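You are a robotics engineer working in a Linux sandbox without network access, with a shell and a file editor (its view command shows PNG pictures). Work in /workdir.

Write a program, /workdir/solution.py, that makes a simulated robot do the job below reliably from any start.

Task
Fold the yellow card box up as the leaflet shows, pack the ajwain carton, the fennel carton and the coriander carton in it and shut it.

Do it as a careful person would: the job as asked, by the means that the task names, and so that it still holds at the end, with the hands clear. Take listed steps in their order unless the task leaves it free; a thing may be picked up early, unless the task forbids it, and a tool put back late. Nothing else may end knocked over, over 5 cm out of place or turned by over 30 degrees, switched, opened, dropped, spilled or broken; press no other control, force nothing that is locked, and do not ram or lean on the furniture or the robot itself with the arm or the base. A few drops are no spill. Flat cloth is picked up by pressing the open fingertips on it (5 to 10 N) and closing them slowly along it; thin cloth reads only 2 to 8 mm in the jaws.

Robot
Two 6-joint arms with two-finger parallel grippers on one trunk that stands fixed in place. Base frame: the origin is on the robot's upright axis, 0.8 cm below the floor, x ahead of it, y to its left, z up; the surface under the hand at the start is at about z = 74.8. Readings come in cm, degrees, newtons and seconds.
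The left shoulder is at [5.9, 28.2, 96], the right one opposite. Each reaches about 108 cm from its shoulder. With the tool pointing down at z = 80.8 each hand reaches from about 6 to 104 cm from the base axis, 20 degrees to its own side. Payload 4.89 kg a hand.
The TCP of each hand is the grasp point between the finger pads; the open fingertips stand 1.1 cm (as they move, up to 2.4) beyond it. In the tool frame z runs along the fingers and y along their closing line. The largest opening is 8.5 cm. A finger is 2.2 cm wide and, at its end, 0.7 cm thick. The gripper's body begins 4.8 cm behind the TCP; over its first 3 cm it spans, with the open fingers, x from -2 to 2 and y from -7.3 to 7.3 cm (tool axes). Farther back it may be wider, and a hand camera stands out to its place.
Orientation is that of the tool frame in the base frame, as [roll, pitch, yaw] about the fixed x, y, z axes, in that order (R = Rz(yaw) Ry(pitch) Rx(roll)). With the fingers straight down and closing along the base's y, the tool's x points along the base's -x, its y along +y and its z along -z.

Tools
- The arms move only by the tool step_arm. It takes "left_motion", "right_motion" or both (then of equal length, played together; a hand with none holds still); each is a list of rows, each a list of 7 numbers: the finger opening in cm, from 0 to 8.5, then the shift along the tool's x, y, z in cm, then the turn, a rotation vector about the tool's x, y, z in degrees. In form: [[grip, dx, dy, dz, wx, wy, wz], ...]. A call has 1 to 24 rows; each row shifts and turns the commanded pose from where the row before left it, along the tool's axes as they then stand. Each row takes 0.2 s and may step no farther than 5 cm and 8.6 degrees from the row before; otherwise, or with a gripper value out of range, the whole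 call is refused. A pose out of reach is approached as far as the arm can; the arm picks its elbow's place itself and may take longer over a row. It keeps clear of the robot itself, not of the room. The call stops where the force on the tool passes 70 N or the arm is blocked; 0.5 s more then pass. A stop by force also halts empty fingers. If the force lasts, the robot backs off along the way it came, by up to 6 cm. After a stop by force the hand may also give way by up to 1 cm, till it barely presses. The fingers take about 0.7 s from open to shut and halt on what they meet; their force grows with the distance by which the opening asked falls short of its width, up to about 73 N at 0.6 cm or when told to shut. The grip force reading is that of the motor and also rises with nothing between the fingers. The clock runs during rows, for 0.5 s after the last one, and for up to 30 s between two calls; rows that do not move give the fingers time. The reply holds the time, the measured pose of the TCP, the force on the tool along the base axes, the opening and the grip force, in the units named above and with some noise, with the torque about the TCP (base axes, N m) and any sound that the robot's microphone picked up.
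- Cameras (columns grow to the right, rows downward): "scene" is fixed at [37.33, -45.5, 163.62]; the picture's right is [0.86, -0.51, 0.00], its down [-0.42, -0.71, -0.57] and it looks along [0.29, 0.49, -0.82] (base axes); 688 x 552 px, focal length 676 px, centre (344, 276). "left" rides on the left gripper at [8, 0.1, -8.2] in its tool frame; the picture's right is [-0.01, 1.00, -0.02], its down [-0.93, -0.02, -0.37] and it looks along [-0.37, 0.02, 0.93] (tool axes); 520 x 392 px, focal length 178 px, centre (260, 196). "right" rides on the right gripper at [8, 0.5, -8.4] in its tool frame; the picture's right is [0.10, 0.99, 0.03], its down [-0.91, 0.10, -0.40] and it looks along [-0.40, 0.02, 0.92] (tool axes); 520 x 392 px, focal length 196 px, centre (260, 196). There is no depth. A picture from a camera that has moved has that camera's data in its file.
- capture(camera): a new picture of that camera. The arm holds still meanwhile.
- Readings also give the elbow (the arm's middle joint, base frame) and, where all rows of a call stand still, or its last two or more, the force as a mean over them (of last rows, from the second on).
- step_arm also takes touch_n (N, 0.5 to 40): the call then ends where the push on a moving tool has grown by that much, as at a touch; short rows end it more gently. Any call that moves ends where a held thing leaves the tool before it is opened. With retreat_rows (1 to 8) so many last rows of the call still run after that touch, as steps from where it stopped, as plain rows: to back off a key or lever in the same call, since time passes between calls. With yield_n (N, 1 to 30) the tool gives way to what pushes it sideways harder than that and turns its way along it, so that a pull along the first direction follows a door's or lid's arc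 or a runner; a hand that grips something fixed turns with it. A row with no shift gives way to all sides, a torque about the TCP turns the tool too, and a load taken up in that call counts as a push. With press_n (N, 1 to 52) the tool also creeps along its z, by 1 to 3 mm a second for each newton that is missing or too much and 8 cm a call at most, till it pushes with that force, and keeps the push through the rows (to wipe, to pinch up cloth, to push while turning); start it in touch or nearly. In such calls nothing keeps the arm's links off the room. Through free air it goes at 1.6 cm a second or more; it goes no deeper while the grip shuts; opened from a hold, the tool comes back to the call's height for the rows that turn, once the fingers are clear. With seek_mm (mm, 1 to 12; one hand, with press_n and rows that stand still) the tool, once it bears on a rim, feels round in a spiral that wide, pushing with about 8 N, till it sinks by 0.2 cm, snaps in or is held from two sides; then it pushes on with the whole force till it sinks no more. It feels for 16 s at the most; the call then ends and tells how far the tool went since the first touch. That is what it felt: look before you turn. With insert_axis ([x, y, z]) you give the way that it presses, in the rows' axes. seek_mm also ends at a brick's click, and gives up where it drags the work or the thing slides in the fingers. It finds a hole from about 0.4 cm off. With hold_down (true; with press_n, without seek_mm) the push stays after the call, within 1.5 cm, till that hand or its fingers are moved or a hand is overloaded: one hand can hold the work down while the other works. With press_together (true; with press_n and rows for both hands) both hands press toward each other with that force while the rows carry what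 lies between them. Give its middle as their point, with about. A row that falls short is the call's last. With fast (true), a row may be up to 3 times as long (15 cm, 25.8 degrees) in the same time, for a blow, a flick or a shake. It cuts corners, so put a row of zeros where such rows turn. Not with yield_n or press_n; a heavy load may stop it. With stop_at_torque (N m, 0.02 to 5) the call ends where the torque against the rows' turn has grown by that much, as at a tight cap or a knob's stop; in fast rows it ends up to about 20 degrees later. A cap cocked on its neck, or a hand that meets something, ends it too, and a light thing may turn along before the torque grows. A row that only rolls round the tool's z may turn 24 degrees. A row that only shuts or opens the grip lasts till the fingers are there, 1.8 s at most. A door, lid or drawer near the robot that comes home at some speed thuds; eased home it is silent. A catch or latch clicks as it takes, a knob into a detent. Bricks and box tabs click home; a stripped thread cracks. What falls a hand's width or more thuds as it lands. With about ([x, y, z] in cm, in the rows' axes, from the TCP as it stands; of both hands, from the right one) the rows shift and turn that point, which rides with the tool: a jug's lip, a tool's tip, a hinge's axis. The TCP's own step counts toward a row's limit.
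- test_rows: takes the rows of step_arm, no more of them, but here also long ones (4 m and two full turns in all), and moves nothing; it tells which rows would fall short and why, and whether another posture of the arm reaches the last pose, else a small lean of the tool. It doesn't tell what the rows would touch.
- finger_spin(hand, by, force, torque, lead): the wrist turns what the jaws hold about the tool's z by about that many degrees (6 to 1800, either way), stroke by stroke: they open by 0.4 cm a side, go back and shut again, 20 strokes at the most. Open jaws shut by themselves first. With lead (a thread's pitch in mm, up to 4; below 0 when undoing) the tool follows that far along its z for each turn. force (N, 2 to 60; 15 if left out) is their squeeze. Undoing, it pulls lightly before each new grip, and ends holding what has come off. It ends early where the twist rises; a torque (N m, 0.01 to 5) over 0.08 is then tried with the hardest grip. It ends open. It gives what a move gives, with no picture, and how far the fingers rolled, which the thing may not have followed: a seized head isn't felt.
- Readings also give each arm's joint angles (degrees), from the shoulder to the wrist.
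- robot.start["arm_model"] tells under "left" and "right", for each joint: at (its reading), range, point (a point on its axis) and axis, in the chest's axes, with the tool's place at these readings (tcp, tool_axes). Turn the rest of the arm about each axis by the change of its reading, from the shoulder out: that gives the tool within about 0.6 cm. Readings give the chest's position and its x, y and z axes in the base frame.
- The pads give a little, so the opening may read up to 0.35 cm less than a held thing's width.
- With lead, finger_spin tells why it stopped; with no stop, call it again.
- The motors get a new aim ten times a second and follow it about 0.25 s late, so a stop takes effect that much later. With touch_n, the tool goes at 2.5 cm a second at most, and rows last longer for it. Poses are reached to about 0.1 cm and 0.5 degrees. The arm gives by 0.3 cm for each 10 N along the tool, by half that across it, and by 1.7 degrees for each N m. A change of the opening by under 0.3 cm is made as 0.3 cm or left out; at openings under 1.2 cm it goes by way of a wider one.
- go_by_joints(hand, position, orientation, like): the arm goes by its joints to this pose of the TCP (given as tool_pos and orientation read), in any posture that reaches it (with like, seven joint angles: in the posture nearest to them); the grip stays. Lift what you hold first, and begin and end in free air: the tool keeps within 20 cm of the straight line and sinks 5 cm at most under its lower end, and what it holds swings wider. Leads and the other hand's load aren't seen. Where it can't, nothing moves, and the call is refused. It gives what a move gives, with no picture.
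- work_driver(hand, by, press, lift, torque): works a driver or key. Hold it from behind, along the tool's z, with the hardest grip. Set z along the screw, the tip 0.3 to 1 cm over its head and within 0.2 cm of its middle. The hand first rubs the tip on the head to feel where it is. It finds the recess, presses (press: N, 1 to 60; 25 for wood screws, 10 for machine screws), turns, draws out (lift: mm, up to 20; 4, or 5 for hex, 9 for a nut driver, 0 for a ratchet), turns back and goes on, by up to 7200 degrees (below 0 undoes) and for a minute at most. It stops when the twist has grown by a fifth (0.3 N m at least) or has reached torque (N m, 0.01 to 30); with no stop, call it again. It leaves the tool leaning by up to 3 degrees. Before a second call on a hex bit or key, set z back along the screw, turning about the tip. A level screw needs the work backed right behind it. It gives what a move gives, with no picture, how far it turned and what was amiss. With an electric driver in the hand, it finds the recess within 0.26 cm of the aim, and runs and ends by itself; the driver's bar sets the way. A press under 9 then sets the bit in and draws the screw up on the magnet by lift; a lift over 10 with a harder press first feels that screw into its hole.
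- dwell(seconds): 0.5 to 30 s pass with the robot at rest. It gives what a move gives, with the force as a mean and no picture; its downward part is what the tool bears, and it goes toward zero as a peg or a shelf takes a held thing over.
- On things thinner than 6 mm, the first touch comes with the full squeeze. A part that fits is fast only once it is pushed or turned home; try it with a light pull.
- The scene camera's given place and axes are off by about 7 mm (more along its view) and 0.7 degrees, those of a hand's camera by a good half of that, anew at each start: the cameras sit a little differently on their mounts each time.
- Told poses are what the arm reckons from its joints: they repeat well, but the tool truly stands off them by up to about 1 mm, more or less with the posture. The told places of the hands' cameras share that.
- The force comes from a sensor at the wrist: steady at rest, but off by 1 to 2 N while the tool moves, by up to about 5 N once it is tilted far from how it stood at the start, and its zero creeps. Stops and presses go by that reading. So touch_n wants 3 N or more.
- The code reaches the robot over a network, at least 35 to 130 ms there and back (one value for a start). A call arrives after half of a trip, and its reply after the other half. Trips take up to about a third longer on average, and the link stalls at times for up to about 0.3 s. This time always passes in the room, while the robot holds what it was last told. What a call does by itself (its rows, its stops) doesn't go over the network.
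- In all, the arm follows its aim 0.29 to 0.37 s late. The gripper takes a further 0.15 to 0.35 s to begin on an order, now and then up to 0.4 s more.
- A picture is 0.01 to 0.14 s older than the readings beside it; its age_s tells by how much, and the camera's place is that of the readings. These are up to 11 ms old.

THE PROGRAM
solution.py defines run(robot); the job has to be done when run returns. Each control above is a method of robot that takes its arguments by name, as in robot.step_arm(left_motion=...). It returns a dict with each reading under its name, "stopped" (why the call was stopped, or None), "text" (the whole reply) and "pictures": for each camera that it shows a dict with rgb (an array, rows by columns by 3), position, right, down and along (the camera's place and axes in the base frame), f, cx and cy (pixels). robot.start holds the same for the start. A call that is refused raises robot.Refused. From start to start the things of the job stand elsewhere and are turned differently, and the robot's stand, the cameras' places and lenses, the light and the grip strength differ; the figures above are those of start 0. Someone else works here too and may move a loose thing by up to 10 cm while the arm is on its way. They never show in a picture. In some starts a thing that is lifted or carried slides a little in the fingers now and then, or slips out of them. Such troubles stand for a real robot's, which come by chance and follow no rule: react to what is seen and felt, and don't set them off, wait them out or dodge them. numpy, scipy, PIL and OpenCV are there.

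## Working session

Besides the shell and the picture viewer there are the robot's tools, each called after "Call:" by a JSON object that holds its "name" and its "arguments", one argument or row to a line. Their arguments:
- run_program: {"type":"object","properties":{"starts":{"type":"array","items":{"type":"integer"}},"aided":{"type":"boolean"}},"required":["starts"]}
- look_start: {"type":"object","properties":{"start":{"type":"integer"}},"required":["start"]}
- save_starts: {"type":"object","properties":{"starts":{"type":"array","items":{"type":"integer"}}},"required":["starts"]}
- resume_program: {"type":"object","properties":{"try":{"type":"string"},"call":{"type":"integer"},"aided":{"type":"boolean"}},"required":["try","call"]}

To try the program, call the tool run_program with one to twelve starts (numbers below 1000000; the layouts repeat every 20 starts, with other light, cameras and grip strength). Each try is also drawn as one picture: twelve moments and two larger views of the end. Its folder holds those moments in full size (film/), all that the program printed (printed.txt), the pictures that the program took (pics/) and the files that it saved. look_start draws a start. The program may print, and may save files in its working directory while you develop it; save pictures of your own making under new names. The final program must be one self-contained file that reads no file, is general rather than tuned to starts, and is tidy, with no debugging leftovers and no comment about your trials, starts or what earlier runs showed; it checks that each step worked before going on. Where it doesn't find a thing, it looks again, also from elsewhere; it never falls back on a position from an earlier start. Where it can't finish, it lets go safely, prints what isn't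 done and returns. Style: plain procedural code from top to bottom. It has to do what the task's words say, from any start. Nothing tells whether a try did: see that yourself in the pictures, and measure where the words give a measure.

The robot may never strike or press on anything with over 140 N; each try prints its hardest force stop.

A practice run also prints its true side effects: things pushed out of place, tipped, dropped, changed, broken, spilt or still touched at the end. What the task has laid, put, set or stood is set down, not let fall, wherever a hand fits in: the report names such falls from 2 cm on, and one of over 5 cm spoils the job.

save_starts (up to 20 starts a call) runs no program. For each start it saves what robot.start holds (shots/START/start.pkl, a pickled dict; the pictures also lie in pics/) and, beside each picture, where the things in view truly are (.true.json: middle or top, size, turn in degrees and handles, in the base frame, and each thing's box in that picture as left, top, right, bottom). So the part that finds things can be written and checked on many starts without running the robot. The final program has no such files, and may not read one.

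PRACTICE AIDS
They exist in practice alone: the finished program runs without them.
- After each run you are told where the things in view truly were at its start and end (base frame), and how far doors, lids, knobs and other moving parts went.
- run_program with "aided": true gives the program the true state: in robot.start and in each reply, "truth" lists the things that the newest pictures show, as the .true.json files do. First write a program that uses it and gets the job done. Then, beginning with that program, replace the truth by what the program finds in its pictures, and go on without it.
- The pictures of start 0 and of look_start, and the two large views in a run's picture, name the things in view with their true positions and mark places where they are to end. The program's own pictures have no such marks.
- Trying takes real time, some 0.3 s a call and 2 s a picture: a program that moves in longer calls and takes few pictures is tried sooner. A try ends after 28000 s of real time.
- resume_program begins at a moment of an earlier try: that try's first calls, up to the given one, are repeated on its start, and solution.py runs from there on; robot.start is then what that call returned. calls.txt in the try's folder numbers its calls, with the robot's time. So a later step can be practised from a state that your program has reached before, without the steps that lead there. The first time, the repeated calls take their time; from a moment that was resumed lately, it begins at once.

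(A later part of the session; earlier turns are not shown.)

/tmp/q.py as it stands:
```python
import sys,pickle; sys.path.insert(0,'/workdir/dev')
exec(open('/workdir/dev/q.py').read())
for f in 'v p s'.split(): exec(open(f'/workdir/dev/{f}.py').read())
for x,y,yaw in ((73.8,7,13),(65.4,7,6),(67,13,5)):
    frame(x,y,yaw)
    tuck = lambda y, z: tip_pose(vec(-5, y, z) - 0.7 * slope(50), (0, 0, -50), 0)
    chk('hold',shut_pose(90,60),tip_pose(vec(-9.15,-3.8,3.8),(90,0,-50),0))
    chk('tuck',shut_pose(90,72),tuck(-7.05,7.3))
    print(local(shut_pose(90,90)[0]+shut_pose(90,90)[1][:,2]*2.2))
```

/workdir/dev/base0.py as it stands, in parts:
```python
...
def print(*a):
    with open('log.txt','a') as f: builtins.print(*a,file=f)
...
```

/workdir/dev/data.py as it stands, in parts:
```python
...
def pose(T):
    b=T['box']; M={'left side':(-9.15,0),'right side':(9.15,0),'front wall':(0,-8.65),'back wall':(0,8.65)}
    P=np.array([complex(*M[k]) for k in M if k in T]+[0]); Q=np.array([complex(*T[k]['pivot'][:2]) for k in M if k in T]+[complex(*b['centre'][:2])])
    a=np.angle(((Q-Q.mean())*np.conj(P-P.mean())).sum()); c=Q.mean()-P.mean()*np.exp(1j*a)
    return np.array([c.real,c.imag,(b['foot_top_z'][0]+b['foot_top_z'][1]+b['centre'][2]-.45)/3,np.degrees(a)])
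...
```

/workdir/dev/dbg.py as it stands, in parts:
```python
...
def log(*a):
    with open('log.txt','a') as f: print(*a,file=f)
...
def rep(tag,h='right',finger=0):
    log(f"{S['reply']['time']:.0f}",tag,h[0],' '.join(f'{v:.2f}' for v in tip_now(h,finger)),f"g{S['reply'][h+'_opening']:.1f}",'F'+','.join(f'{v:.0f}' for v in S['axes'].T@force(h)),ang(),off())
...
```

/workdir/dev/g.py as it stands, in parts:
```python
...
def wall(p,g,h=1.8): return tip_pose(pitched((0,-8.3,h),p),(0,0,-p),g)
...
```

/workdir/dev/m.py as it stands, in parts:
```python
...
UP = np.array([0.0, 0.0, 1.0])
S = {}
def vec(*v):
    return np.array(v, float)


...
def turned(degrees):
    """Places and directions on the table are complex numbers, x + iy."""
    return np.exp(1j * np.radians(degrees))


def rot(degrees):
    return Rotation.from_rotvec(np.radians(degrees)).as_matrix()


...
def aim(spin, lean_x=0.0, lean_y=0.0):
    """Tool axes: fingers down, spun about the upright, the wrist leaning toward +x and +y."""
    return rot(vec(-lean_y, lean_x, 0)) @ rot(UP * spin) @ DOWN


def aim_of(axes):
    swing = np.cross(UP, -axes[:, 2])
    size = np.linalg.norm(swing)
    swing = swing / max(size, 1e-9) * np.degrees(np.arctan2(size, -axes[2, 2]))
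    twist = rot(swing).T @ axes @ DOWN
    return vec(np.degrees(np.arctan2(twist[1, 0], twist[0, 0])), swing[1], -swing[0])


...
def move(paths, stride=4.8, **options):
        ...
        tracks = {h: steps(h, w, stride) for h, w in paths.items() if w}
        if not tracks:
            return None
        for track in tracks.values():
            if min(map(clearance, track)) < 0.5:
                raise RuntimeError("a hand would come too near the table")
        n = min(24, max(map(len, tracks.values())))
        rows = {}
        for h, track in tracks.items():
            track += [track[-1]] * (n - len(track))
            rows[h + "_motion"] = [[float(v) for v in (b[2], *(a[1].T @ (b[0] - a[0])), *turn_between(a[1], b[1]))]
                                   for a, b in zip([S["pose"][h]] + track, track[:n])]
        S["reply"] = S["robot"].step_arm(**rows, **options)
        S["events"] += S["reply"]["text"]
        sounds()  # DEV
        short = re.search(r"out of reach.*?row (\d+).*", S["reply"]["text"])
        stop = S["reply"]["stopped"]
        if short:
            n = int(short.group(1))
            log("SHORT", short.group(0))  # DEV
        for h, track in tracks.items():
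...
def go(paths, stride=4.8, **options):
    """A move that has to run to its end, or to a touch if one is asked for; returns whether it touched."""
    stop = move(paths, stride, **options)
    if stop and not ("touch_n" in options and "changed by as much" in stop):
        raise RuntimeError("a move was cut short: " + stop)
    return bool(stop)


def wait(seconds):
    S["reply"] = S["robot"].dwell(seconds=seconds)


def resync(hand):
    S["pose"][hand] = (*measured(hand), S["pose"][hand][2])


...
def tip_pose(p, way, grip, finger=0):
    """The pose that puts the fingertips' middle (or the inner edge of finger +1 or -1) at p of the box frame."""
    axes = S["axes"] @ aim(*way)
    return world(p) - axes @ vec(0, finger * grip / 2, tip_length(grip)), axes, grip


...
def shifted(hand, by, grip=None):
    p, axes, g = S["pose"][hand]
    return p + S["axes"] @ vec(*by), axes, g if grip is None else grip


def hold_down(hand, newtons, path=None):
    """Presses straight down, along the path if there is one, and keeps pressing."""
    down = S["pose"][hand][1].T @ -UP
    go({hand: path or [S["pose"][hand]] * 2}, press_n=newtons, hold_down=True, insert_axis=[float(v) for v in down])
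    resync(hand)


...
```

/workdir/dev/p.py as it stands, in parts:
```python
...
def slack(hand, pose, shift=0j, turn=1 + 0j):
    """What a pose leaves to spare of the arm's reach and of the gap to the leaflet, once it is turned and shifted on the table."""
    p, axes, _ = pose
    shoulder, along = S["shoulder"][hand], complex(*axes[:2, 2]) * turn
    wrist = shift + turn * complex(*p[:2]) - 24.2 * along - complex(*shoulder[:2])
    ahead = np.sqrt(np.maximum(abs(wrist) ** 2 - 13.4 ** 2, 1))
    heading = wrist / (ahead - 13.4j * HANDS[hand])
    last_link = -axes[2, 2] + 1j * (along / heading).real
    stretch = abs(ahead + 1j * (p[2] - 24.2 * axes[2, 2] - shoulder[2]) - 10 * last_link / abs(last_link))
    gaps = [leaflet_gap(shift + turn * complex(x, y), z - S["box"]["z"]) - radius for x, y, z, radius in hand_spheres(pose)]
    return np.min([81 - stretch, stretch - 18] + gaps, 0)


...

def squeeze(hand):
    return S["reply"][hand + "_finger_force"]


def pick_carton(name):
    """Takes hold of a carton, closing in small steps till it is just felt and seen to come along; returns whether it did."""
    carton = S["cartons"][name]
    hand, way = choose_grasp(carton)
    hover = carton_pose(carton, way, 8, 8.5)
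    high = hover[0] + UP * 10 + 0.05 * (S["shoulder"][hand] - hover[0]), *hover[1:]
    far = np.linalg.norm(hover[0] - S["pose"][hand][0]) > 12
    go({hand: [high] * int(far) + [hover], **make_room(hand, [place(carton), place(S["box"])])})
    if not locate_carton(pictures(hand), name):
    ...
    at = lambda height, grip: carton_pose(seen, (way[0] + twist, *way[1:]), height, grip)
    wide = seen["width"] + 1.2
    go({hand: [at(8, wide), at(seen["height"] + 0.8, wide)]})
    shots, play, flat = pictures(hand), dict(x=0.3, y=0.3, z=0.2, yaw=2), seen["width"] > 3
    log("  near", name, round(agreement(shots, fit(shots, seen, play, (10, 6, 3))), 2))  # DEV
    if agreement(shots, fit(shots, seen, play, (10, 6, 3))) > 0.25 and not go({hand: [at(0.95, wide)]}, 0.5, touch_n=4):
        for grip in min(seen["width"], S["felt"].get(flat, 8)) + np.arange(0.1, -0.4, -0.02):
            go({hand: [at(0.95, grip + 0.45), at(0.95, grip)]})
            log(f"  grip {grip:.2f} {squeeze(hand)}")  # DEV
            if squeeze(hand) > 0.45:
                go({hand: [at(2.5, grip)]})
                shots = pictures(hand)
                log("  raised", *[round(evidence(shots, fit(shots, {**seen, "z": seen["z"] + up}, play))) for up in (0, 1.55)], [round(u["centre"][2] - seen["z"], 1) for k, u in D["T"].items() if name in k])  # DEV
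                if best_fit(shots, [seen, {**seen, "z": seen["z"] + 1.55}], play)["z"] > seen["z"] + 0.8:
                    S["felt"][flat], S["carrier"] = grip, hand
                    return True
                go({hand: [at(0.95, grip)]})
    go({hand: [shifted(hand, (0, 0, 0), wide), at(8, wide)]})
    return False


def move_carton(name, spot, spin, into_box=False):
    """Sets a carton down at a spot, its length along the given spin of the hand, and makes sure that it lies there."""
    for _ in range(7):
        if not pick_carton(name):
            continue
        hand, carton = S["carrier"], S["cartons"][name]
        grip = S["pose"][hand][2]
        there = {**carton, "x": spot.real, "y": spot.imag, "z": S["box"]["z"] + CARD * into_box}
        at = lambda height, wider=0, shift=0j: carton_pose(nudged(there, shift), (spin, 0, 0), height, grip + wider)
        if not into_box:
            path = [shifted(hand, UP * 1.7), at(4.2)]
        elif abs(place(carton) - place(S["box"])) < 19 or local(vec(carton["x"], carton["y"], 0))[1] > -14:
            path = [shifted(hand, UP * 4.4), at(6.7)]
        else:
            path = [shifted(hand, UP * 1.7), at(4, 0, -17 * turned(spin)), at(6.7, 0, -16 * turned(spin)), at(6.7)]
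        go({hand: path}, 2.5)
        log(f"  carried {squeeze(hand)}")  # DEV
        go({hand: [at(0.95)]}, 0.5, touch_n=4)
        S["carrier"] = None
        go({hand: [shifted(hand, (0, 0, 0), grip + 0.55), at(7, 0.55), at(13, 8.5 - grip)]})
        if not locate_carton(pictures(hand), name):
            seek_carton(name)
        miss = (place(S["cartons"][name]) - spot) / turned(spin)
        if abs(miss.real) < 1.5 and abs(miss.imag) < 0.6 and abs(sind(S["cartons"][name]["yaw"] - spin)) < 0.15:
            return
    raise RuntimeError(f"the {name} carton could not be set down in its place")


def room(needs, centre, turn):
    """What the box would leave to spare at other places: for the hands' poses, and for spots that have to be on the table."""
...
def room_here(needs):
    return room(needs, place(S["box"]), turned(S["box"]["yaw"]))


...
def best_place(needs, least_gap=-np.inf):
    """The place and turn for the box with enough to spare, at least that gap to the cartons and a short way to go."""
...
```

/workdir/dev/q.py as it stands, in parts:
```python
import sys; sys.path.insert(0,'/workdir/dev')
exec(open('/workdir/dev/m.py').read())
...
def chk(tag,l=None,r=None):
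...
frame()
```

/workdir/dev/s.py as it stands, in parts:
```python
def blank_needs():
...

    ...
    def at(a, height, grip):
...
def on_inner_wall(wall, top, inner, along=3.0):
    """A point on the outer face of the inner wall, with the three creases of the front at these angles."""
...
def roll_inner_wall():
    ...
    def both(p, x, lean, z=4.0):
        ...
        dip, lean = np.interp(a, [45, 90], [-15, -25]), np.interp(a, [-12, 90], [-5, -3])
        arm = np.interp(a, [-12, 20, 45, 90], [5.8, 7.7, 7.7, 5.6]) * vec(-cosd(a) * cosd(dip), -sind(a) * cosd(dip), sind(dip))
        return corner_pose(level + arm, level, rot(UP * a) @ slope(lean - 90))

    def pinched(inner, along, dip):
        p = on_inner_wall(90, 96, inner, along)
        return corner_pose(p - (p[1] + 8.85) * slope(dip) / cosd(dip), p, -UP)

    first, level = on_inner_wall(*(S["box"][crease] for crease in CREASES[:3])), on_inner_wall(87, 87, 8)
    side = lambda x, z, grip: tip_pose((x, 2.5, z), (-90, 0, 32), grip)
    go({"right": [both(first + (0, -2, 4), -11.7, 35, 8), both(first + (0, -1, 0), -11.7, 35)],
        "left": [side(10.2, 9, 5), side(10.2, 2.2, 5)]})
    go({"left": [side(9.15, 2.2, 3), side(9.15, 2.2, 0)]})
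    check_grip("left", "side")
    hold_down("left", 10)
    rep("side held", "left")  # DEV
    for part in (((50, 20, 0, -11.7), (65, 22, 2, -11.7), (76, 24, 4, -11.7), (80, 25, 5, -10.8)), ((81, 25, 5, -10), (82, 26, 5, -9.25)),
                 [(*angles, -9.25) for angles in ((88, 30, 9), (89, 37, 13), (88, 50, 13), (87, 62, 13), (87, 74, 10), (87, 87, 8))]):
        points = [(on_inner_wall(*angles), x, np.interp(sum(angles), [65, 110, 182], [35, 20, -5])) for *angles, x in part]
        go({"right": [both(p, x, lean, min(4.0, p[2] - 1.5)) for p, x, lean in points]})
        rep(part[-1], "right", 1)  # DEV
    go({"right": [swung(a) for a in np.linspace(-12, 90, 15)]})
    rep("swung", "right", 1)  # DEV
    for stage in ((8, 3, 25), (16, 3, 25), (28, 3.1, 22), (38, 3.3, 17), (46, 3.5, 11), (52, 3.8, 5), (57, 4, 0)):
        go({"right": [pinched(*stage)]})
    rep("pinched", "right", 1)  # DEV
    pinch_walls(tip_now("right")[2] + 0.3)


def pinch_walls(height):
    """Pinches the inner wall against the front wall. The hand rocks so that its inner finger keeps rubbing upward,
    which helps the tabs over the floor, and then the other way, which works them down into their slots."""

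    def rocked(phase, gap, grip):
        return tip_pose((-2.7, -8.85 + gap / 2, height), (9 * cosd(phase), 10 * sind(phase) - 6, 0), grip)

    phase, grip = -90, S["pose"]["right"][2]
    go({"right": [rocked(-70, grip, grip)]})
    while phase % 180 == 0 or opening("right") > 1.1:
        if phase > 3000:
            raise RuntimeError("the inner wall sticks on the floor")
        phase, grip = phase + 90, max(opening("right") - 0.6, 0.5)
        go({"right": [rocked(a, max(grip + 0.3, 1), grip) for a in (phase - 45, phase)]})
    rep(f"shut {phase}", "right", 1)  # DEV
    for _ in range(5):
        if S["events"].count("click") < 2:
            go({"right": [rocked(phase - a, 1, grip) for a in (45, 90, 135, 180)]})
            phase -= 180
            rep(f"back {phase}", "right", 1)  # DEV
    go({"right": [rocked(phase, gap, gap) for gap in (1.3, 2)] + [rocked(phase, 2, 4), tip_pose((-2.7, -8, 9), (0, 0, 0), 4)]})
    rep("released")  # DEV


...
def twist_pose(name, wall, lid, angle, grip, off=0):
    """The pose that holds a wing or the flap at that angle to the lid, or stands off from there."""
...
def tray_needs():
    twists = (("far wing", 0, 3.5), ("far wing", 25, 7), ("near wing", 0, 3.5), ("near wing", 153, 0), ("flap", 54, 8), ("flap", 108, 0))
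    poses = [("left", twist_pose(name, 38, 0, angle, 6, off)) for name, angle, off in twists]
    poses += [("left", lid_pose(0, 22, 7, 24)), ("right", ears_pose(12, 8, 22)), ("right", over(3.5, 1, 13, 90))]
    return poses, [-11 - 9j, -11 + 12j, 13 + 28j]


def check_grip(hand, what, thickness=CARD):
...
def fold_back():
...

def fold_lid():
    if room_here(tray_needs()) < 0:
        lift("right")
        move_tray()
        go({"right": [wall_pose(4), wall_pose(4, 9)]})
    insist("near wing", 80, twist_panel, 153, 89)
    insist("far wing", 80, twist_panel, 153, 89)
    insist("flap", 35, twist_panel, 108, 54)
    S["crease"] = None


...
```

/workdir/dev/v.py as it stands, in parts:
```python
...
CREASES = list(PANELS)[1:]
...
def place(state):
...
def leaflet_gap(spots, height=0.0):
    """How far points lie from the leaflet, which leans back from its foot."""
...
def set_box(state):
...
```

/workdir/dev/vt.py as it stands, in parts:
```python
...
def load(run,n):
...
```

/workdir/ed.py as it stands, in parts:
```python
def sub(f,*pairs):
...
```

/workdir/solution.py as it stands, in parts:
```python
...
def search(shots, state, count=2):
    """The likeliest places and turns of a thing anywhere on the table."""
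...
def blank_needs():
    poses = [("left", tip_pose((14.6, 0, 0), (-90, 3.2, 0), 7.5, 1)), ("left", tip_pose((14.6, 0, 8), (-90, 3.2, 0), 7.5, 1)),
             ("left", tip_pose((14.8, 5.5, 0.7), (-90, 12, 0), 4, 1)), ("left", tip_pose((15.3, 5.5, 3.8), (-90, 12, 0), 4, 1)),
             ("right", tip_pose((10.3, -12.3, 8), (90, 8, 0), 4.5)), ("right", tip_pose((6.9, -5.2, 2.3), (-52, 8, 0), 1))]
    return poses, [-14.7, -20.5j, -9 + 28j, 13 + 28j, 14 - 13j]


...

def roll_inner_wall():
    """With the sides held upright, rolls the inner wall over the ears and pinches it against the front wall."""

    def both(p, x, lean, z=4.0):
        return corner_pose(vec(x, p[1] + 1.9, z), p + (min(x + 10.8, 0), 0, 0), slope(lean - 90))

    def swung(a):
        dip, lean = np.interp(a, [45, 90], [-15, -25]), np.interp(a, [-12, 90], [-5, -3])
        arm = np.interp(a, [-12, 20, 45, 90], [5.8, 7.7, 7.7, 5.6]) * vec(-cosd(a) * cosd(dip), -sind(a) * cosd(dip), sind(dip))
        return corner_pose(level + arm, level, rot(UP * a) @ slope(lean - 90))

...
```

```bash
cd /workdir; cat ed.py; cat > /tmp/e.py <<'E'
exec(open('/workdir/ed.py').read())
sub('m','''        for h, track in tracks.items():
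            S["pose"][h] = track[n - 1]
''','''        for h, track in tracks.items():
            S["pose"][h] = track[n - 1]
            if f"{h} hand out of reach" in S["reply"]["text"]:
                resync(h)
''')
sub('p','''"""What a pose leaves to spare of the arm's reach and of the gap to the leaflet, once it is turned and shifted on the table."""''',
'''"""What a pose leaves to spare of the arm's reach, the wrist's roll and the gap to the leaflet, once it is turned and shifted."""''',
'''    gaps = [leaflet_gap(shift''','''    spin = turned(aim_of(axes)[0]) * turn
    across, closing = ((complex(*axis[:2]) * turn / heading).imag for axis in axes.T[:2])
    roll = np.angle(spin, deg=True) + np.angle((closing - 1j * across) / spin, deg=True)
    gaps = [leaflet_gap(shift''',
'''stretch - 18] + gaps''','''stretch - 18, (174 - abs(roll)) / 2] + gaps''',
'''def squeeze(hand):
    return S["reply"][hand + "_finger_force"]
''','''def felt(hand, newtons):
    """Whether the fingers press that hard, by the mean of two readings."""
    first = S["reply"][hand + "_finger_force"]
    if first > newtons:
        wait(0.5)
    log(f"  grip {S['pose'][hand][2]:.2f} {first}", *[S["reply"][hand + "_finger_force"]] * (first > newtons))  # DEV
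    return first + S["reply"][hand + "_finger_force"] > 2 * newtons
''',
'''def pick_carton(name):''','''def pick_carton(name, newtons):''',
'''            log(f"  grip {grip:.2f} {squeeze(hand)}")  # DEV
            if squeeze(hand) > 0.45:''','''            if felt(hand, newtons):''',
'''                go({hand: [at(0.95, grip)]})
''','''                go({hand: [at(0.95, grip)]}, 0.5, touch_n=4)
                break
''',
'''    for _ in range(7):
        if not pick_carton(name):''','''    for tries in range(10):
        if not pick_carton(name, 0.45 + 0.07 * tries):''',
'''{squeeze(hand)}")  # DEV
        go({hand: [at(0.95)]}''','''{S['reply'][hand + '_finger_force']}")  # DEV
        go({hand: [at(0.95)]}''')
sub('s','''    first, level = on_inner_wall(*(S["box"][crease] for crease in CREASES[:3])), on_inner_wall(87, 87, 8)
    side = lambda x, z, grip: tip_pose((x, 2.5, z), (-90, 0, 32), grip)
    go({"right": [both(first + (0, -2, 4), -11.7, 35, 8), both(first + (0, -1, 0), -11.7, 35)],
        "left": [side(10.2, 9, 5), side(10.2, 2.2, 5)]})
    go({"left": [side(9.15, 2.2, 3), side(9.15, 2.2, 0)]})
    check_grip("left", "side")
    hold_down("left", 10)
    rep("side held", "left")  # DEV
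    for part in (((50, 20, 0, -11.7), (65, 22, 2, -11.7), (76, 24, 4, -11.7), (80, 25, 5, -10.8)), ((81, 25, 5, -10), (82, 26, 5, -9.25)),
                 [(*angles, -9.25) for angles in ((88, 30, 9), (89, 37, 13), (88, 50, 13), (87, 62, 13), (87, 74, 10), (87, 87, 8))]):
        points = [(on_inner_wall(*angles), x, np.interp(sum(angles), [65, 110, 182], [35, 20, -5])) for *angles, x in part]
        go({"right": [both(p, x, lean, min(4.0, p[2] - 1.5)) for p, x, lean in points]})
        rep(part[-1], "right", 1)  # DEV
''','''    def rolled(angles, x):
        p = on_inner_wall(*angles)
        return both(p, x, np.interp(sum(angles), [65, 110, 182], [35, 20, -5]), min(4.0, p[2] - 1.5))

    def side(angle, height, grip):
        tilt = rot(vec(0, 90 - angle, 0))
        return tip_pose(vec(9.15, 2.5, 0.15) + tilt @ UP * height, aim_of(tilt @ aim(-90, 0, 32)), grip)

    first, level = on_inner_wall(*(S["box"][crease] for crease in CREASES[:3])), on_inner_wall(87, 87, 8)
    rest = S["box"]["far side"]
    go({"right": [both(first + (0, -2.5, 4), -11.7, 35, 8), both(first + (0, -1, 0), -11.7, 35)],
        "left": [side(rest, 8, 4), side(rest, 2.05, 4), side(rest, 2.05, 0)]})
    check_grip("left", "side")
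    rep("side held", "left")  # DEV
    go({"right": [rolled(angles, -11.7) for angles in ((50, 20, 0), (65, 22, 2), (76, 24, 4))]})
    rep("76", "right", 1)  # DEV
    go({"left": [side(angle, 2.05, 0) for angle in np.linspace(rest, 90, 5)[1:]]})
    hold_down("left", 10)
    rep("righted", "left")  # DEV
    go({"right": [rolled((80, 25, 5), -10.8), rolled((81, 25, 5), -10), rolled((82, 26, 5), -9.25)]})
    rep("82", "right", 1)  # DEV
    go({"right": [rolled(angles, -9.25) for angles in ((88, 30, 9), (89, 37, 13), (88, 50, 13), (87, 62, 13), (87, 74, 10), (87, 87, 8))]})
    rep("87", "right", 1)  # DEV
''',
'''    rep(f"shut {phase}", "right", 1)  # DEV
''','''    rep(f"shut {phase}", "right", 1)  # DEV
    check_grip("right", "front wall", 1)
''',
'''("far wing", 25, 7), ("near wing", 0, 3.5)''','''("far wing", 25, 7), ("far wing", 153, 0),
              ("near wing", 0, 3.5)''',
'''def fold_lid():
''','''def fold_lid():
    fold_back()
''')
E
python3 /tmp/e.py; cat > dev/r3.py <<'E'
exec(open('/workdir/dev/q.py').read())
import pickle,glob
for f in 'vps': exec(open(f'/workdir/dev/{f}.py').read())
for d in sorted(glob.glob('/workdir/runs/060_*')):
    S.update(pickle.load(open(d+'/state5.pkl','rb'))[1])
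    def side(angle, height, grip):
        tilt = rot(vec(0, 90 - angle, 0))
        return tip_pose(vec(9.15, 2.5, 0.15) + tilt @ UP * height, aim_of(tilt @ aim(-90, 0, 32)), grip)
    c,t=best_place(tray_needs(),-1)
    print(d[-7:],np.round(place(S['box'])),[round(float(slack('left',side(a,h,4))),1) for a,h in((68,8),(68,2),(90,2))],np.round(room_here(blank_needs()),1),c,round(np.angle(t,deg=True)),room(tray_needs(),c,t).round(1))
    set_box({**S['box'],'x':c.real,'y':c.imag,'yaw':np.angle(t,deg=True)}); p=twist_pose('far wing',38,0,153,0); chk(f"   {slack('left',p):.1f}",p)
E
python3 dev/r3.py
```

```text
def sub(f,*pairs):
    p=f'/workdir/dev/{f}.py'; s=open(p).read()
    for a,b in zip(pairs[::2],pairs[1::2]):
        assert s.count(a)==1,(s.count(a),a)
        s=s.replace(a,b)
    open(p,'w').write(s)
def fn(f,name,text):
    import re
    p=f'/workdir/dev/{f}.py'; s=open(p).read(); m=re.search(rf'^def {name}\(.*?(?=^def |\Z)',s,re.S|re.M)
    open(p,'w').write(s[:m.start()]+(text.strip('\n')+('\n\n\n' if m.end()<len(s) else '\n') if text else '')+s[m.end():])
start11 (56+8j) [10.0, 8.6, 10.8] 3.9 (57+8j) -4 3.0
   7.0 l [ -20.   20.  125.  158.   47. -160.] e0.0 low15.2 xmax70
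start13 (63+21j) [9.2, 8.3, 11.2] 2.7 (62.5+20j) 2 3.0
   3.2 l [ -31.   23.  120.  150.   46. -168.] e0.0 low15.9 xmax72
start16 (71+16j) [0.1, 2.9, 13.3] 1.4 (69.5+12j) 8 2.8
   14.1 l [ -21.   28.  117.  167.   50. -146.] e0.0 low16.2 xmax75
start17 (67+1j) [5.2, 7.9, 14.1] 3.4 (68-1j) 4 3.0
   19.5 l [  -7.   31.  114.  174.   54. -135.] e0.0 low16.4 xmax76
start19 (71+11j) [2.7, 5.5, 14.7] 2.0 (73.5+6j) 12 3.0
   20.7 l [ -13.   30.  114.  174.   55. -133.] e0.0 low15.3 xmax77
start24 (63+18j) [10.4, 8.9, 11.7] 2.3 (62.5+18j) 6 3.4
   6.7 l [ -30.   21.  125.  157.   47. -161.] e0.0 low15.6 xmax69
start28 (56+23j) [13.4, 12.0, 14.2] 2.4 (60+22j) 8 3.1
   3.7 l [ -37.   18.  129.  155.   46. -167.] e0.0 low16.4 xmax66
start31 (58+22j) [9.0, 7.5, 10.5] 3.3 (58+20j) 6 3.1
   3.1 l [ -35.   15.  130.  153.   46. -168.] e0.0 low15.2 xmax65
start33 (62+21j) [10.0, 9.1, 11.9] 3.0 (61.5+21j) 4 3.1
   3.1 l [ -33.   21.  123.  151.   46. -168.] e0.0 low15.8 xmax69
_start6 (66+6j) [5.1, 3.7, 6.5] 2.4 (65.5+7j) 2 3.0
   13.0 l [ -16.   27.  118.  165.   49. -148.] e0.0 low15.5 xmax75
start66 (61+7j) [7.5, 6.0, 9.6] 4.0 (59.5+7j) -6 3.1
   7.3 l [ -17.   24.  119.  156.   47. -159.] e0.0 low15.4 xmax73
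_start9 (70+3j) [5.7, 6.4, 9.8] 3.0 (71+3j) 8 3.0
   18.8 l [ -11.   32.  114.  174.   54. -135.] e0.0 low16.4 xmax77
```

```bash
cd /workdir; cat > /tmp/e.py <<'E'
exec(open('/workdir/ed.py').read())
sub('s','''    def side(angle, height, grip):
        tilt = rot(vec(0, 90 - angle, 0))
        return tip_pose(vec(9.15, 2.5, 0.15) + tilt @ UP * height, aim_of(tilt @ aim(-90, 0, 32)), grip)

''','',
'''def roll_inner_wall():
    """With the sides held upright, rolls the inner wall over the ears and pinches it against the front wall."""
''','''def side_pose(angle, height, grip):
    """The pose that holds the far side at that angle, so far from its crease."""
    tilt = rot(vec(0, 90 - angle, 0))
    return tip_pose(vec(9.15, 2.5, 0.15) + tilt @ UP * height, aim_of(tilt @ aim(-90, 0, 32)), grip)


def roll_inner_wall():
    """Raises the front wall, sets both sides upright, rolls the inner wall over the ears and pinches it against the front wall."""
''',
'[side(rest, 8, 4), side(rest, 2.05, 4), side(rest, 2.05, 0)]','[side_pose(rest, 7, 4), side_pose(rest, 2, 4), side_pose(rest, 2, 0)]',
'[side(angle, 2.05, 0) for','[side_pose(angle, 2, 0) for',
'''("right", tip_pose((6.9, -5.2, 2.3), (-52, 8, 0), 1))]''','''("right", tip_pose((6.9, -5.2, 2.3), (-52, 8, 0), 1)),
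             ("left", side_pose(71, 7, 4))]''')
E
python3 /tmp/e.py
cat > fin <<'E'
#!/usr/bin/env python3
# builds the final solution.py
import py_compile,re
s=''.join(open(f'/workdir/dev/{f}.py').read() for f in 'mvps')
s='\n'.join(l for l in s.split('\n') if not l.rstrip().endswith('# DEV'))
open('/workdir/solution.py','w').write(s); py_compile.compile('/workdir/solution.py',doraise=True)
print(len(s.split('\n')),'lines; longest',max(map(len,s.split('\n'))))
for n in re.findall(r'^def (\w+)',s,re.M):
    if len(re.findall(rf'\b{n}\b',s))<2 and n!='run': print('unused',n)
for n in 'log rep grab sounds note scan skip failed finish truth'.split():
    if re.search(rf'\b{n}\(',s.replace('np.log','')): print('DEV left',n)
E
chmod +x fin; ./fin; ./mk
```

```text
Traceback (most recent call last):
  File "/workdir/solution.py", line 141
    if "held thing left" not in stop:
    ^^
IndentationError: expected an indented block after 'if' statement on line 140

During handling of the above exception, another exception occurred:

Traceback (most recent call last):
  File "/workdir/./fin", line 6, in <module>
    open('/workdir/solution.py','w').write(s); py_compile.compile('/workdir/solution.py',doraise=True)
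                                               ~~~~~~~~~~~~~~~~~~^^^^^^^^^^^^^^^^^^^^^^^^^^^^^^^^^^^^^
py_compile.PyCompileError: Sorry: IndentationError: expected an indented block after 'if' statement on line 140 (solution.py, line 141)
```

Call:
{"name": "run_program", "arguments": {
  "starts": [28,31,44,48,54,43,50,45,47,42,52,55],
  "aided": true
}}

```text
start 28: the program ran to its end; ended at 673 s after 380 calls; force stops 0; side effects: none; picture: runs/061_start28/film.png
truly, at the start (base frame, cm): yellow card box middle [57.6, 18.3, 73.7], turned 58.0 degrees; ajwain carton middle [72.4, -4.1, 74.8], turned 128.0 degrees; yellow card box inside top [57.5, 18.4, 73.9], turned 58.0 degrees; fennel carton middle [55.9, -20.1, 74.8], turned -97.0 degrees; coriander carton middle [58.6, -6.3, 74.8], turned -120.0 degrees; yellow card box right side middle [63.7, 28.1, 73.7], turned to 0.0 degrees (shut 90.0, open 0.0); yellow card box right front ear middle [73.3, 22.2, 73.7], turned to -0.0 degrees (shut 90.0, open 0.0); leaflet middle [93.5, 34.9, 86.8], turned -89.0 degrees; yellow card box right back ear middle [54.3, 33.9, 73.7], turned to 0.0 degrees (shut 90.0, open 0.0); yellow card box front wall middle [67.1, 12.5, 73.7], turned to -0.0 degrees (shut 90.0, open 0.0); yellow card box wall top middle [69.4, 11.0, 73.7], turned to -0.0 degrees (shut 90.0, open 0.0); yellow card box inner wall middle [71.7, 9.6, 73.7], turned to -0.0 degrees (shut 90.0, open 0.0); yellow card box back wall middle [48.2, 24.1, 73.7], turned to -0.0 degrees (shut 90.0, open 0.0); yellow card box right lid wing middle [44.5, 38.8, 73.7], turned to 0.0 degrees (shut 90.0, open 0.0); yellow card box left front ear middle [61.1, 2.6, 73.7], turned to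 -0.0 degrees (shut 90.0, open 0.0); yellow card box lid middle [39.2, 29.6, 73.7], turned to -0.0 degrees (shut 90.0, open 0.0)
truly, at the end (base frame, cm): yellow card box back wall middle [58.0, 30.4, 76.1], turned to 87.2 degrees (shut 90.0, open 0.0); yellow card box lid middle [59.1, 22.4, 78.7], turned to 91.4 degrees (shut 90.0, open 0.0); yellow card box left lid wing middle [50.4, 21.0, 76.9], turned to 87.9 degrees (shut 90.0, open 0.0); yellow card box right side middle [68.2, 22.9, 76.1], turned to 89.6 degrees (shut 90.0, open 0.0); yellow card box left side middle [50.0, 20.6, 76.1], turned to 89.6 degrees (shut 90.0, open 0.0); yellow card box wall top middle [60.2, 13.4, 78.5], turned to 87.5 degrees (shut 90.0, open 0.0); yellow card box lid flap middle [60.1, 14.3, 76.9], turned to 87.9 degrees (shut 90.0, open 0.0); yellow card box inner wall middle [60.1, 13.8, 76.2], turned to 91.6 degrees (shut 90.0, open 0.0); yellow card box front wall middle [60.2, 13.1, 76.1], turned to 89.4 degrees (shut 90.0, open 0.0); leaflet middle [93.5, 34.9, 86.8], turned -89.0 degrees
truly, parts that move: yellow card box right side turns from 90 (shut) to 0 (open) degrees: 0 at the start, 0 to 135.9 on the way, 89.6 at the end; yellow card box right front ear turns from 90 (shut) to 0 (open) degrees: -0 at the start, -3 to 136.8 on the way, 89.6 at the end; yellow card box right back ear turns from 90 (shut) to 0 (open) degrees: 0 at the start, -2.9 to 135.8 on the way, 89.4 at the end; yellow card box front wall turns from 90 (shut) to 0 (open) degrees: -0 at the start, -0 to 97.7 on the way, 89.4 at the end; yellow card box wall top turns from 90 (shut) to 0 (open) degrees: -0 at the start, -0 to 98.6 on the way, 87.5 at the end; yellow card box inner wall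 turns from 90 (shut) to 0 (open) degrees: -0 at the start, -0 to 112.7 on the way, 91.6 at the end; yellow card box back wall turns from 90 (shut) to 0 (open) degrees: -0 at the start, -0.1 to 90.5 on the way, 87.2 at the end; yellow card box right lid wing turns from 90 (shut) to 0 (open) degrees: 0 at the start, 0 to 152.3 on the way, 87.8 at the end
The box is folded, packed and shut.

start 31: the program ran to its end; ended at 1196 s after 816 calls; force stops 0; side effects: none; picture: runs/061_start31/film.png
truly, at the start (base frame, cm): yellow card box middle [60.5, 13.1, 74.9], turned -177.0 degrees; ajwain carton middle [77.3, -26.3, 76.0], turned 26.0 degrees; yellow card box inside top [60.5, 12.9, 75.1], turned -177.0 degrees; fennel carton middle [56.8, -31.1, 76.0], turned -112.0 degrees; coriander carton middle [41.3, -34.1, 76.0], turned -66.0 degrees; yellow card box front wall middle [59.8, 24.1, 74.9], turned to -0.0 degrees (shut 90.0, open 0.0); yellow card box wall top middle [59.7, 26.8, 74.9], turned to -0.0 degrees (shut 90.0, open 0.0); yellow card box inner wall middle [59.5, 29.5, 74.9], turned to 0.0 degrees (shut 90.0, open 0.0); yellow card box right front ear middle [48.3, 23.6, 74.9], turned to -0.0 degrees (shut 90.0, open 0.0); yellow card box right side middle [48.9, 12.4, 74.9], turned to 0.0 degrees (shut 90.0, open 0.0); yellow card box left front ear middle [71.3, 25.0, 74.9], turned to -0.0 degrees (shut 90.0, open 0.0); yellow card box left side middle [72.0, 13.8, 74.9], turned to 0.0 degrees (shut 90.0, open 0.0); yellow card box back wall middle [61.2, 2.0, 74.9], turned to -0.0 degrees (shut 90.0, open 0.0); yellow card box right back ear middle [49.6, 1.4, 74.9], turned to 0.0 degrees (shut 90.0, open 0.0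); yellow card box left back ear middle [72.7, 2.8, 74.9], turned to 0.0 degrees (shut 90.0, open 0.0); yellow card box lid flap middle [62.4, -18.6, 74.9], turned to 0.0 degrees (shut 90.0, open 0.0)
truly, at the end (base frame, cm): yellow card box middle [37.9, 14.4, 74.9], turned -59.0 degrees; ajwain carton middle [77.3, -26.3, 76.0], turned 26.0 degrees; yellow card box inside top [38.0, 14.5, 75.1], turned -59.0 degrees; fennel carton middle [56.8, -31.1, 76.0], turned -112.0 degrees; coriander carton middle [41.3, -34.1, 76.0], turned -66.0 degrees; yellow card box left lid wing middle [51.2, 34.8, 74.9], turned to 0.0 degrees (shut 90.0, open 0.0); yellow card box lid flap middle [65.0, 30.9, 74.9], turned to 0.0 degrees (shut 90.0, open 0.0); yellow card box lid middle [56.4, 25.6, 74.9], turned to 0.0 degrees (shut 90.0, open 0.0); yellow card box left back ear middle [41.3, 30.0, 74.9], turned to 0.0 degrees (shut 90.0, open 0.0); yellow card box back wall middle [47.3, 20.2, 74.9], turned to -0.0 degrees (shut 90.0, open 0.0); yellow card box right lid wing middle [62.1, 16.8, 74.9], turned to -0.0 degrees (shut 90.0, open 0.0); yellow card box right back ear middle [53.3, 10.3, 74.9], turned to 0.0 degrees (shut 90.0, open 0.0); yellow card box left side middle [31.9, 24.3, 74.9], turned to -0.0 degrees (shut 90.0, open 0.0)
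truly, parts that move: yellow card box front wall turns from 90 (shut) to 0 (open) degrees: -0 at the start, -0 to -0 on the way, -0 at the end; yellow card box wall top turns from 90 (shut) to 0 (open) degrees: -0 at the start, -0 to -0 on the way, 0 at the end; yellow card box inner wall turns from 90 (shut) to 0 (open) degrees: 0 at the start, 0 to 0 on the way, -0 at the end; yellow card box right front ear turns from 90 (shut) to 0 (open) degrees: -0 at the start, -0 to -0 on the way, 0 at the end; yellow card box right side turns from 90 (shut) to 0 (open) degrees: 0 at the start, 0 to 0 on the way, 0 at the end; yellow card box left front ear turns from 90 (shut) to 0 (open) degrees: -0 at the start, -0 to -0 on the way, 0 at the end; yellow card box left side turns from 90 (shut) to 0 (open) degrees: 0 at the start, 0 to 0 on the way, -0 at the end; yellow card box back wall turns from 90 (shut) to 0 (open) degrees: -0 at the start, -0 to -0 on the way, -0 at the end
While trying to bring the blank within reach: the blank could not be brought within reach.
While trying to bring the blank within reach: the blank could not be brought within reach.
While trying to bring the blank within reach: the blank could not be brought within reach.
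While trying to bring the blank within reach: the blank could not be brought within reach.
Not done: bring the blank within reach, fold the sides, fold the ears, fold the front wall, fold the back wall, fold the wings and the flap, pack the cartons, shut the lid.

start 44: the program ran to its end; ended at 716 s after 396 calls; force stops 0; side effects: none; picture: runs/061_start44/film.png
truly, at the start (base frame, cm): yellow card box middle [65.1, 18.0, 74.5], turned 57.0 degrees; ajwain carton middle [53.3, -6.6, 75.6], turned 34.0 degrees; yellow card box inside top [65.0, 18.1, 74.7], turned 57.0 degrees; fennel carton middle [70.8, -9.4, 75.6], turned 157.0 degrees; coriander carton middle [53.0, -27.7, 75.6], turned 162.0 degrees; yellow card box right back ear middle [62.2, 33.7, 74.5], turned to 0.0 degrees (shut 90.0, open 0.0); yellow card box right side middle [71.4, 27.7, 74.5], turned to -0.0 degrees (shut 90.0, open 0.0); yellow card box back wall middle [55.8, 24.0, 74.5], turned to -0.0 degrees (shut 90.0, open 0.0); yellow card box right lid wing middle [52.5, 38.8, 74.5], turned to 0.0 degrees (shut 90.0, open 0.0); yellow card box right front ear middle [80.8, 21.6, 74.5], turned to -0.0 degrees (shut 90.0, open 0.0); yellow card box lid middle [47.0, 29.8, 74.5], turned to -0.0 degrees (shut 90.0, open 0.0); yellow card box front wall middle [74.4, 12.0, 74.5], turned to -0.0 degrees (shut 90.0, open 0.0); yellow card box wall top middle [76.7, 10.5, 74.5], turned to -0.0 degrees (shut 90.0, open 0.0); yellow card box left back ear middle [49.6, 14.3, 74.5], turned to 0.0 degrees (shut 90.0, open 0.0); yellow card box left side middle [58.8, 8.3, 74.5], turned to 0.0 degrees (shut 90.0, open 0.0); yellow card box inner wall middle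 [79.0, 9.0, 74.5], turned to 0.0 degrees (shut 90.0, open 0.0)
truly, at the end (base frame, cm): yellow card box back wall middle [60.8, 29.5, 77.0], turned to 87.5 degrees (shut 90.0, open 0.0); yellow card box lid middle [61.6, 21.5, 79.0], turned to 94.8 degrees (shut 90.0, open 0.0); yellow card box left lid wing middle [53.0, 20.3, 77.1], turned to 88.5 degrees (shut 90.0, open 0.0); yellow card box left side middle [52.6, 19.8, 77.0], turned to 90.1 degrees (shut 90.0, open 0.0); yellow card box right side middle [70.8, 21.7, 77.0], turned to 90.3 degrees (shut 90.0, open 0.0); yellow card box wall top middle [62.6, 12.5, 79.3], turned to 91.4 degrees (shut 90.0, open 0.0); yellow card box inner wall middle [62.5, 12.9, 77.0], turned to 87.7 degrees (shut 90.0, open 0.0); yellow card box front wall middle [62.6, 12.1, 77.0], turned to 89.4 degrees (shut 90.0, open 0.0)
truly, parts that move: yellow card box right back ear turns from 90 (shut) to 0 (open) degrees: 0 at the start, -2.7 to 136.6 on the way, 89.4 at the end; yellow card box right side turns from 90 (shut) to 0 (open) degrees: -0 at the start, -0 to 135.8 on the way, 90.3 at the end; yellow card box back wall turns from 90 (shut) to 0 (open) degrees: -0 at the start, -0.3 to 90.5 on the way, 87.5 at the end; yellow card box right lid wing turns from 90 (shut) to 0 (open) degrees: 0 at the start, -0.3 to 151.7 on the way, 89.1 at the end; yellow card box right front ear turns from 90 (shut) to 0 (open) degrees: -0 at the start, -2.7 to 136 on the way, 89.6 at the end; yellow card box lid turns from 90 (shut) to 0 (open) degrees: -0 at the start, -1.3 to 94.8 on the way, 94.8 at the end; yellow card box front wall turns from 90 (shut) to 0 (open) degrees: -0 at the start, -0 to 95.5 on the way, 89.4 at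 the end; yellow card box wall top turns from 90 (shut) to 0 (open) degrees: -0 at the start, -0 to 98.5 on the way, 91.4 at the end
The box is folded, packed and shut.

start 48: the program ran to its end; ended at 698 s after 382 calls; force stops 0; side effects: none; picture: runs/061_start48/film.png
truly, at the start (base frame, cm): yellow card box middle [57.6, 18.3, 73.7], turned 58.0 degrees; ajwain carton middle [72.4, -4.1, 74.8], turned 128.0 degrees; yellow card box inside top [57.5, 18.4, 73.9], turned 58.0 degrees; fennel carton middle [55.9, -20.1, 74.8], turned -97.0 degrees; coriander carton middle [58.6, -6.3, 74.8], turned -120.0 degrees; yellow card box right side middle [63.7, 28.1, 73.7], turned to 0.0 degrees (shut 90.0, open 0.0); yellow card box right back ear middle [54.3, 33.9, 73.7], turned to 0.0 degrees (shut 90.0, open 0.0); leaflet middle [93.5, 34.9, 86.8], turned -89.0 degrees; yellow card box right front ear middle [73.3, 22.2, 73.7], turned to -0.0 degrees (shut 90.0, open 0.0); yellow card box left front ear middle [61.1, 2.6, 73.7], turned to -0.0 degrees (shut 90.0, open 0.0); yellow card box right lid wing middle [44.5, 38.8, 73.7], turned to 0.0 degrees (shut 90.0, open 0.0); yellow card box back wall middle [48.2, 24.1, 73.7], turned to -0.0 degrees (shut 90.0, open 0.0); yellow card box left side middle [51.6, 8.4, 73.7], turned to 0.0 degrees (shut 90.0, open 0.0); yellow card box front wall middle [67.1, 12.5, 73.7], turned to -0.0 degrees (shut 90.0, open 0.0); yellow card box wall top middle [69.4, 11.0, 73.7], turned to -0.0 degrees (shut 90.0, open 0.0); yellow card box lid middle [39.2, 29.6, 73.7], turned to -0.0 degrees (shut 90.0, open 0.0)
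truly, at the end (base frame, cm): yellow card box back wall middle [58.8, 30.7, 76.1], turned to 87.5 degrees (shut 90.0, open 0.0); yellow card box lid middle [59.9, 22.8, 78.3], turned to 94.2 degrees (shut 90.0, open 0.0); yellow card box left lid wing middle [51.2, 21.4, 76.4], turned to 88.9 degrees (shut 90.0, open 0.0); yellow card box right side middle [69.0, 23.2, 76.1], turned to 89.6 degrees (shut 90.0, open 0.0); yellow card box left side middle [50.9, 20.9, 76.1], turned to 89.8 degrees (shut 90.0, open 0.0); yellow card box wall top middle [61.0, 13.8, 78.5], turned to 91.4 degrees (shut 90.0, open 0.0); yellow card box inner wall middle [61.0, 14.1, 76.2], turned to 87.8 degrees (shut 90.0, open 0.0); yellow card box front wall middle [61.1, 13.4, 76.1], turned to 89.4 degrees (shut 90.0, open 0.0); leaflet middle [93.5, 34.9, 86.8], turned -89.0 degrees
truly, parts that move: yellow card box right side turns from 90 (shut) to 0 (open) degrees: 0 at the start, 0 to 135.7 on the way, 89.6 at the end; yellow card box right back ear turns from 90 (shut) to 0 (open) degrees: 0 at the start, -2.6 to 136.6 on the way, 89.4 at the end; yellow card box right front ear turns from 90 (shut) to 0 (open) degrees: -0 at the start, -2.6 to 136.8 on the way, 89.6 at the end; yellow card box left front ear turns from 90 (shut) to 0 (open) degrees: -0 at the start, -3 to 135.3 on the way, 89.6 at the end; yellow card box right lid wing turns from 90 (shut) to 0 (open) degrees: 0 at the start, 0 to 151.8 on the way, 89.1 at the end; yellow card box back wall turns from 90 (shut) to 0 (open) degrees: -0 at the start, -0.1 to 90.5 on the way, 87.5 at the end; yellow card box left side turns from 90 (shut) to 0 (open) degrees: 0 at the start, 0 to 136 on the way, 89.8 at the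 end; yellow card box front wall turns from 90 (shut) to 0 (open) degrees: -0 at the start, -0 to 95.8 on the way, 89.4 at the end
The box is folded, packed and shut.

start 54: the program ran to its end; ended at 719 s after 379 calls; force stops 0; side effects: none; picture: runs/061_start54/film.png
truly, at the start (base frame, cm): yellow card box middle [64.7, 20.3, 74.1], turned -127.0 degrees; ajwain carton middle [79.7, -25.7, 75.1], turned -37.0 degrees; yellow card box inside top [64.9, 20.2, 74.3], turned -127.0 degrees; fennel carton middle [74.8, -17.5, 75.1], turned -168.0 degrees; coriander carton middle [92.5, -23.7, 75.1], turned 91.0 degrees; yellow card box front wall middle [55.8, 26.9, 74.1], turned to -0.0 degrees (shut 90.0, open 0.0); yellow card box wall top middle [53.6, 28.5, 74.1], turned to -0.0 degrees (shut 90.0, open 0.0); yellow card box left front ear middle [62.6, 36.2, 74.1], turned to -0.0 degrees (shut 90.0, open 0.0); yellow card box inner wall middle [51.5, 30.1, 74.1], turned to 0.0 degrees (shut 90.0, open 0.0); yellow card box left side middle [71.6, 29.6, 74.1], turned to 0.0 degrees (shut 90.0, open 0.0); yellow card box right front ear middle [48.8, 17.7, 74.1], turned to -0.0 degrees (shut 90.0, open 0.0); yellow card box right side middle [57.9, 11.0, 74.1], turned to 0.0 degrees (shut 90.0, open 0.0); yellow card box back wall middle [73.6, 13.7, 74.1], turned to -0.0 degrees (shut 90.0, open 0.0); yellow card box left back ear middle [80.5, 23.0, 74.1], turned to 0.0 degrees (shut 90.0, open 0.0); yellow card box right lid wing middle [76.1, -1.3, 74.1], turned to 0.0 degrees (shut 90.0, open 0.0); yellow card box right back ear middle [66.7, 4.4, 74.1], turned to 0.0 degrees (shut 90.0, open 0.0)
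truly, at the end (base frame, cm): yellow card box inside top [64.2, 18.2, 74.3], turned 4.0 degrees; yellow card box back wall middle [63.6, 26.8, 76.6], turned to 87.8 degrees (shut 90.0, open 0.0); yellow card box lid middle [64.2, 18.8, 78.6], turned to 94.5 degrees (shut 90.0, open 0.0); yellow card box left lid wing middle [55.5, 17.9, 76.7], turned to 88.4 degrees (shut 90.0, open 0.0); yellow card box left side middle [55.1, 17.5, 76.6], turned to 90.1 degrees (shut 90.0, open 0.0); yellow card box right side middle [73.4, 18.7, 76.6], turned to 89.6 degrees (shut 90.0, open 0.0); yellow card box wall top middle [64.8, 9.7, 79.0], turned to 84.9 degrees (shut 90.0, open 0.0); yellow card box inner wall middle [64.8, 10.1, 76.6], turned to 94.2 degrees (shut 90.0, open 0.0); yellow card box front wall middle [64.8, 9.4, 76.6], turned to 89.4 degrees (shut 90.0, open 0.0)
truly, parts that move: yellow card box front wall turns from 90 (shut) to 0 (open) degrees: -0 at the start, -0 to 96.2 on the way, 89.4 at the end; yellow card box wall top turns from 90 (shut) to 0 (open) degrees: -0 at the start, -0 to 98.4 on the way, 84.9 at the end; yellow card box left front ear turns from 90 (shut) to 0 (open) degrees: -0 at the start, -4.2 to 136.2 on the way, 89.6 at the end; yellow card box inner wall turns from 90 (shut) to 0 (open) degrees: 0 at the start, 0 to 116.9 on the way, 94.2 at the end; yellow card box left side turns from 90 (shut) to 0 (open) degrees: 0 at the start, 0 to 136.5 on the way, 90.1 at the end; yellow card box right front ear turns from 90 (shut) to 0 (open) degrees: -0 at the start, -1.7 to 137.4 on the way, 89.6 at the end; yellow card box right side turns from 90 (shut) to 0 (open) degrees: 0 at the start, 0 to 135.2 on the way, 89.6 at the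 end; yellow card box back wall turns from 90 (shut) to 0 (open) degrees: -0 at the start, -0.3 to 90.5 on the way, 87.8 at the end
The box is folded, packed and shut.

start 43: the program ran to its end; ended at 778 s after 428 calls; force stops 0; side effects: none; picture: runs/061_start43/film.png
truly, at the start (base frame, cm): yellow card box middle [75.7, 17.5, 74.8], turned 4.0 degrees; ajwain carton middle [57.1, -14.6, 75.8], turned 77.0 degrees; yellow card box inside top [75.7, 17.6, 75.0], turned 4.0 degrees; fennel carton middle [68.4, -11.8, 75.8], turned -6.0 degrees; coriander carton middle [90.4, -15.9, 75.8], turned -146.0 degrees; yellow card box left back ear middle [63.5, 27.8, 74.8], turned to 0.0 degrees (shut 90.0, open 0.0); yellow card box left side middle [64.2, 16.8, 74.8], turned to 0.0 degrees (shut 90.0, open 0.0); yellow card box left lid wing middle [63.8, 38.7, 74.8], turned to 0.0 degrees (shut 90.0, open 0.0); yellow card box left front ear middle [64.9, 5.5, 74.8], turned to -0.0 degrees (shut 90.0, open 0.0); yellow card box inner wall middle [76.8, 1.0, 74.8], turned to 0.0 degrees (shut 90.0, open 0.0); yellow card box back wall middle [75.0, 28.5, 74.8], turned to -0.0 degrees (shut 90.0, open 0.0); yellow card box wall top middle [76.6, 3.7, 74.8], turned to -0.0 degrees (shut 90.0, open 0.0); yellow card box lid middle [74.4, 39.1, 74.8], turned to 0.0 degrees (shut 90.0, open 0.0); yellow card box front wall middle [76.4, 6.4, 74.8], turned to -0.0 degrees (shut 90.0, open 0.0)
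truly, at the end (base frame, cm): yellow card box back wall middle [70.5, 13.5, 77.2], turned to 87.5 degrees (shut 90.0, open 0.0); yellow card box lid middle [71.9, 5.5, 79.3], turned to 94.8 degrees (shut 90.0, open 0.0)
truly, parts that move: yellow card box left back ear turns from 90 (shut) to 0 (open) degrees: 0 at the start, -2.5 to 136.7 on the way, 89.4 at the end; yellow card box left side turns from 90 (shut) to 0 (open) degrees: 0 at the start, 0 to 135.7 on the way, 89.9 at the end; yellow card box left lid wing turns from 90 (shut) to 0 (open) degrees: 0 at the start, -0.1 to 150.7 on the way, 88.4 at the end; yellow card box left front ear turns from 90 (shut) to 0 (open) degrees: -0 at the start, -2.5 to 135 on the way, 89.6 at the end; yellow card box inner wall turns from 90 (shut) to 0 (open) degrees: 0 at the start, -0.1 to 109.9 on the way, 93.7 at the end; yellow card box back wall turns from 90 (shut) to 0 (open) degrees: -0 at the start, -0.2 to 90.5 on the way, 87.5 at the end; yellow card box wall top turns from 90 (shut) to 0 (open) degrees: -0 at the start, -0.2 to 98.3 on the way, 85.5 at the end; yellow card box lid turns from 90 (shut) to 0 (open) degrees: 0 at the start, -1.5 to 94.8 on the way, 94.8 at the end
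The box is folded, packed and shut.

start 50: the program ran to its end; ended at 744 s after 414 calls; force stops 0; side effects: none; picture: runs/061_start50/film.png
truly, at the start (base frame, cm): yellow card box middle [77.3, 27.3, 74.4], turned 5.0 degrees; ajwain carton middle [86.0, -2.8, 75.4], turned -112.0 degrees; yellow card box inside top [77.3, 27.5, 74.6], turned 5.0 degrees; fennel carton middle [72.5, -0.8, 75.4], turned -70.0 degrees; coriander carton middle [61.7, -5.0, 75.4], turned -107.0 degrees; yellow card box left back ear middle [64.8, 37.3, 74.4], turned to 0.0 degrees (shut 90.0, open 0.0); yellow card box left lid wing middle [64.9, 48.3, 74.4], turned to 0.0 degrees (shut 90.0, open 0.0); yellow card box back wall middle [76.3, 38.4, 74.4], turned to -0.0 degrees (shut 90.0, open 0.0); yellow card box left side middle [65.7, 26.3, 74.4], turned to 0.0 degrees (shut 90.0, open 0.0); yellow card box lid middle [75.4, 48.9, 74.4], turned to 0.0 degrees (shut 90.0, open 0.0); yellow card box lid flap middle [74.6, 58.9, 74.4], turned to 0.0 degrees (shut 90.0, open 0.0); yellow card box right back ear middle [87.8, 39.3, 74.4], turned to 0.0 degrees (shut 90.0, open 0.0); yellow card box right lid wing middle [85.9, 50.1, 74.4], turned to 0.0 degrees (shut 90.0, open 0.0); yellow card box left front ear middle [66.7, 15.1, 74.4], turned to -0.0 degrees (shut 90.0, open 0.0); yellow card box right side middle [88.8, 28.3, 74.4], turned to 0.0 degrees (shut 90.0, open 0.0); yellow card box front wall middle [78.2, 16.3, 74.4], turned to -0.0 degrees (shut 90.0, open 0.0)
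truly, at the end (base frame, cm): yellow card box back wall middle [65.8, 20.8, 76.9], turned to 87.3 degrees (shut 90.0, open 0.0); yellow card box lid middle [66.6, 12.8, 79.4], turned to 91.8 degrees (shut 90.0, open 0.0); yellow card box left lid wing middle [57.9, 11.5, 77.5], turned to 88.2 degrees (shut 90.0, open 0.0); yellow card box left side middle [57.6, 11.1, 76.9], turned to 90.0 degrees (shut 90.0, open 0.0); yellow card box right side middle [75.7, 13.0, 76.9], turned to 91.1 degrees (shut 90.0, open 0.0); yellow card box wall top middle [67.5, 3.8, 79.3], turned to 86.0 degrees (shut 90.0, open 0.0)
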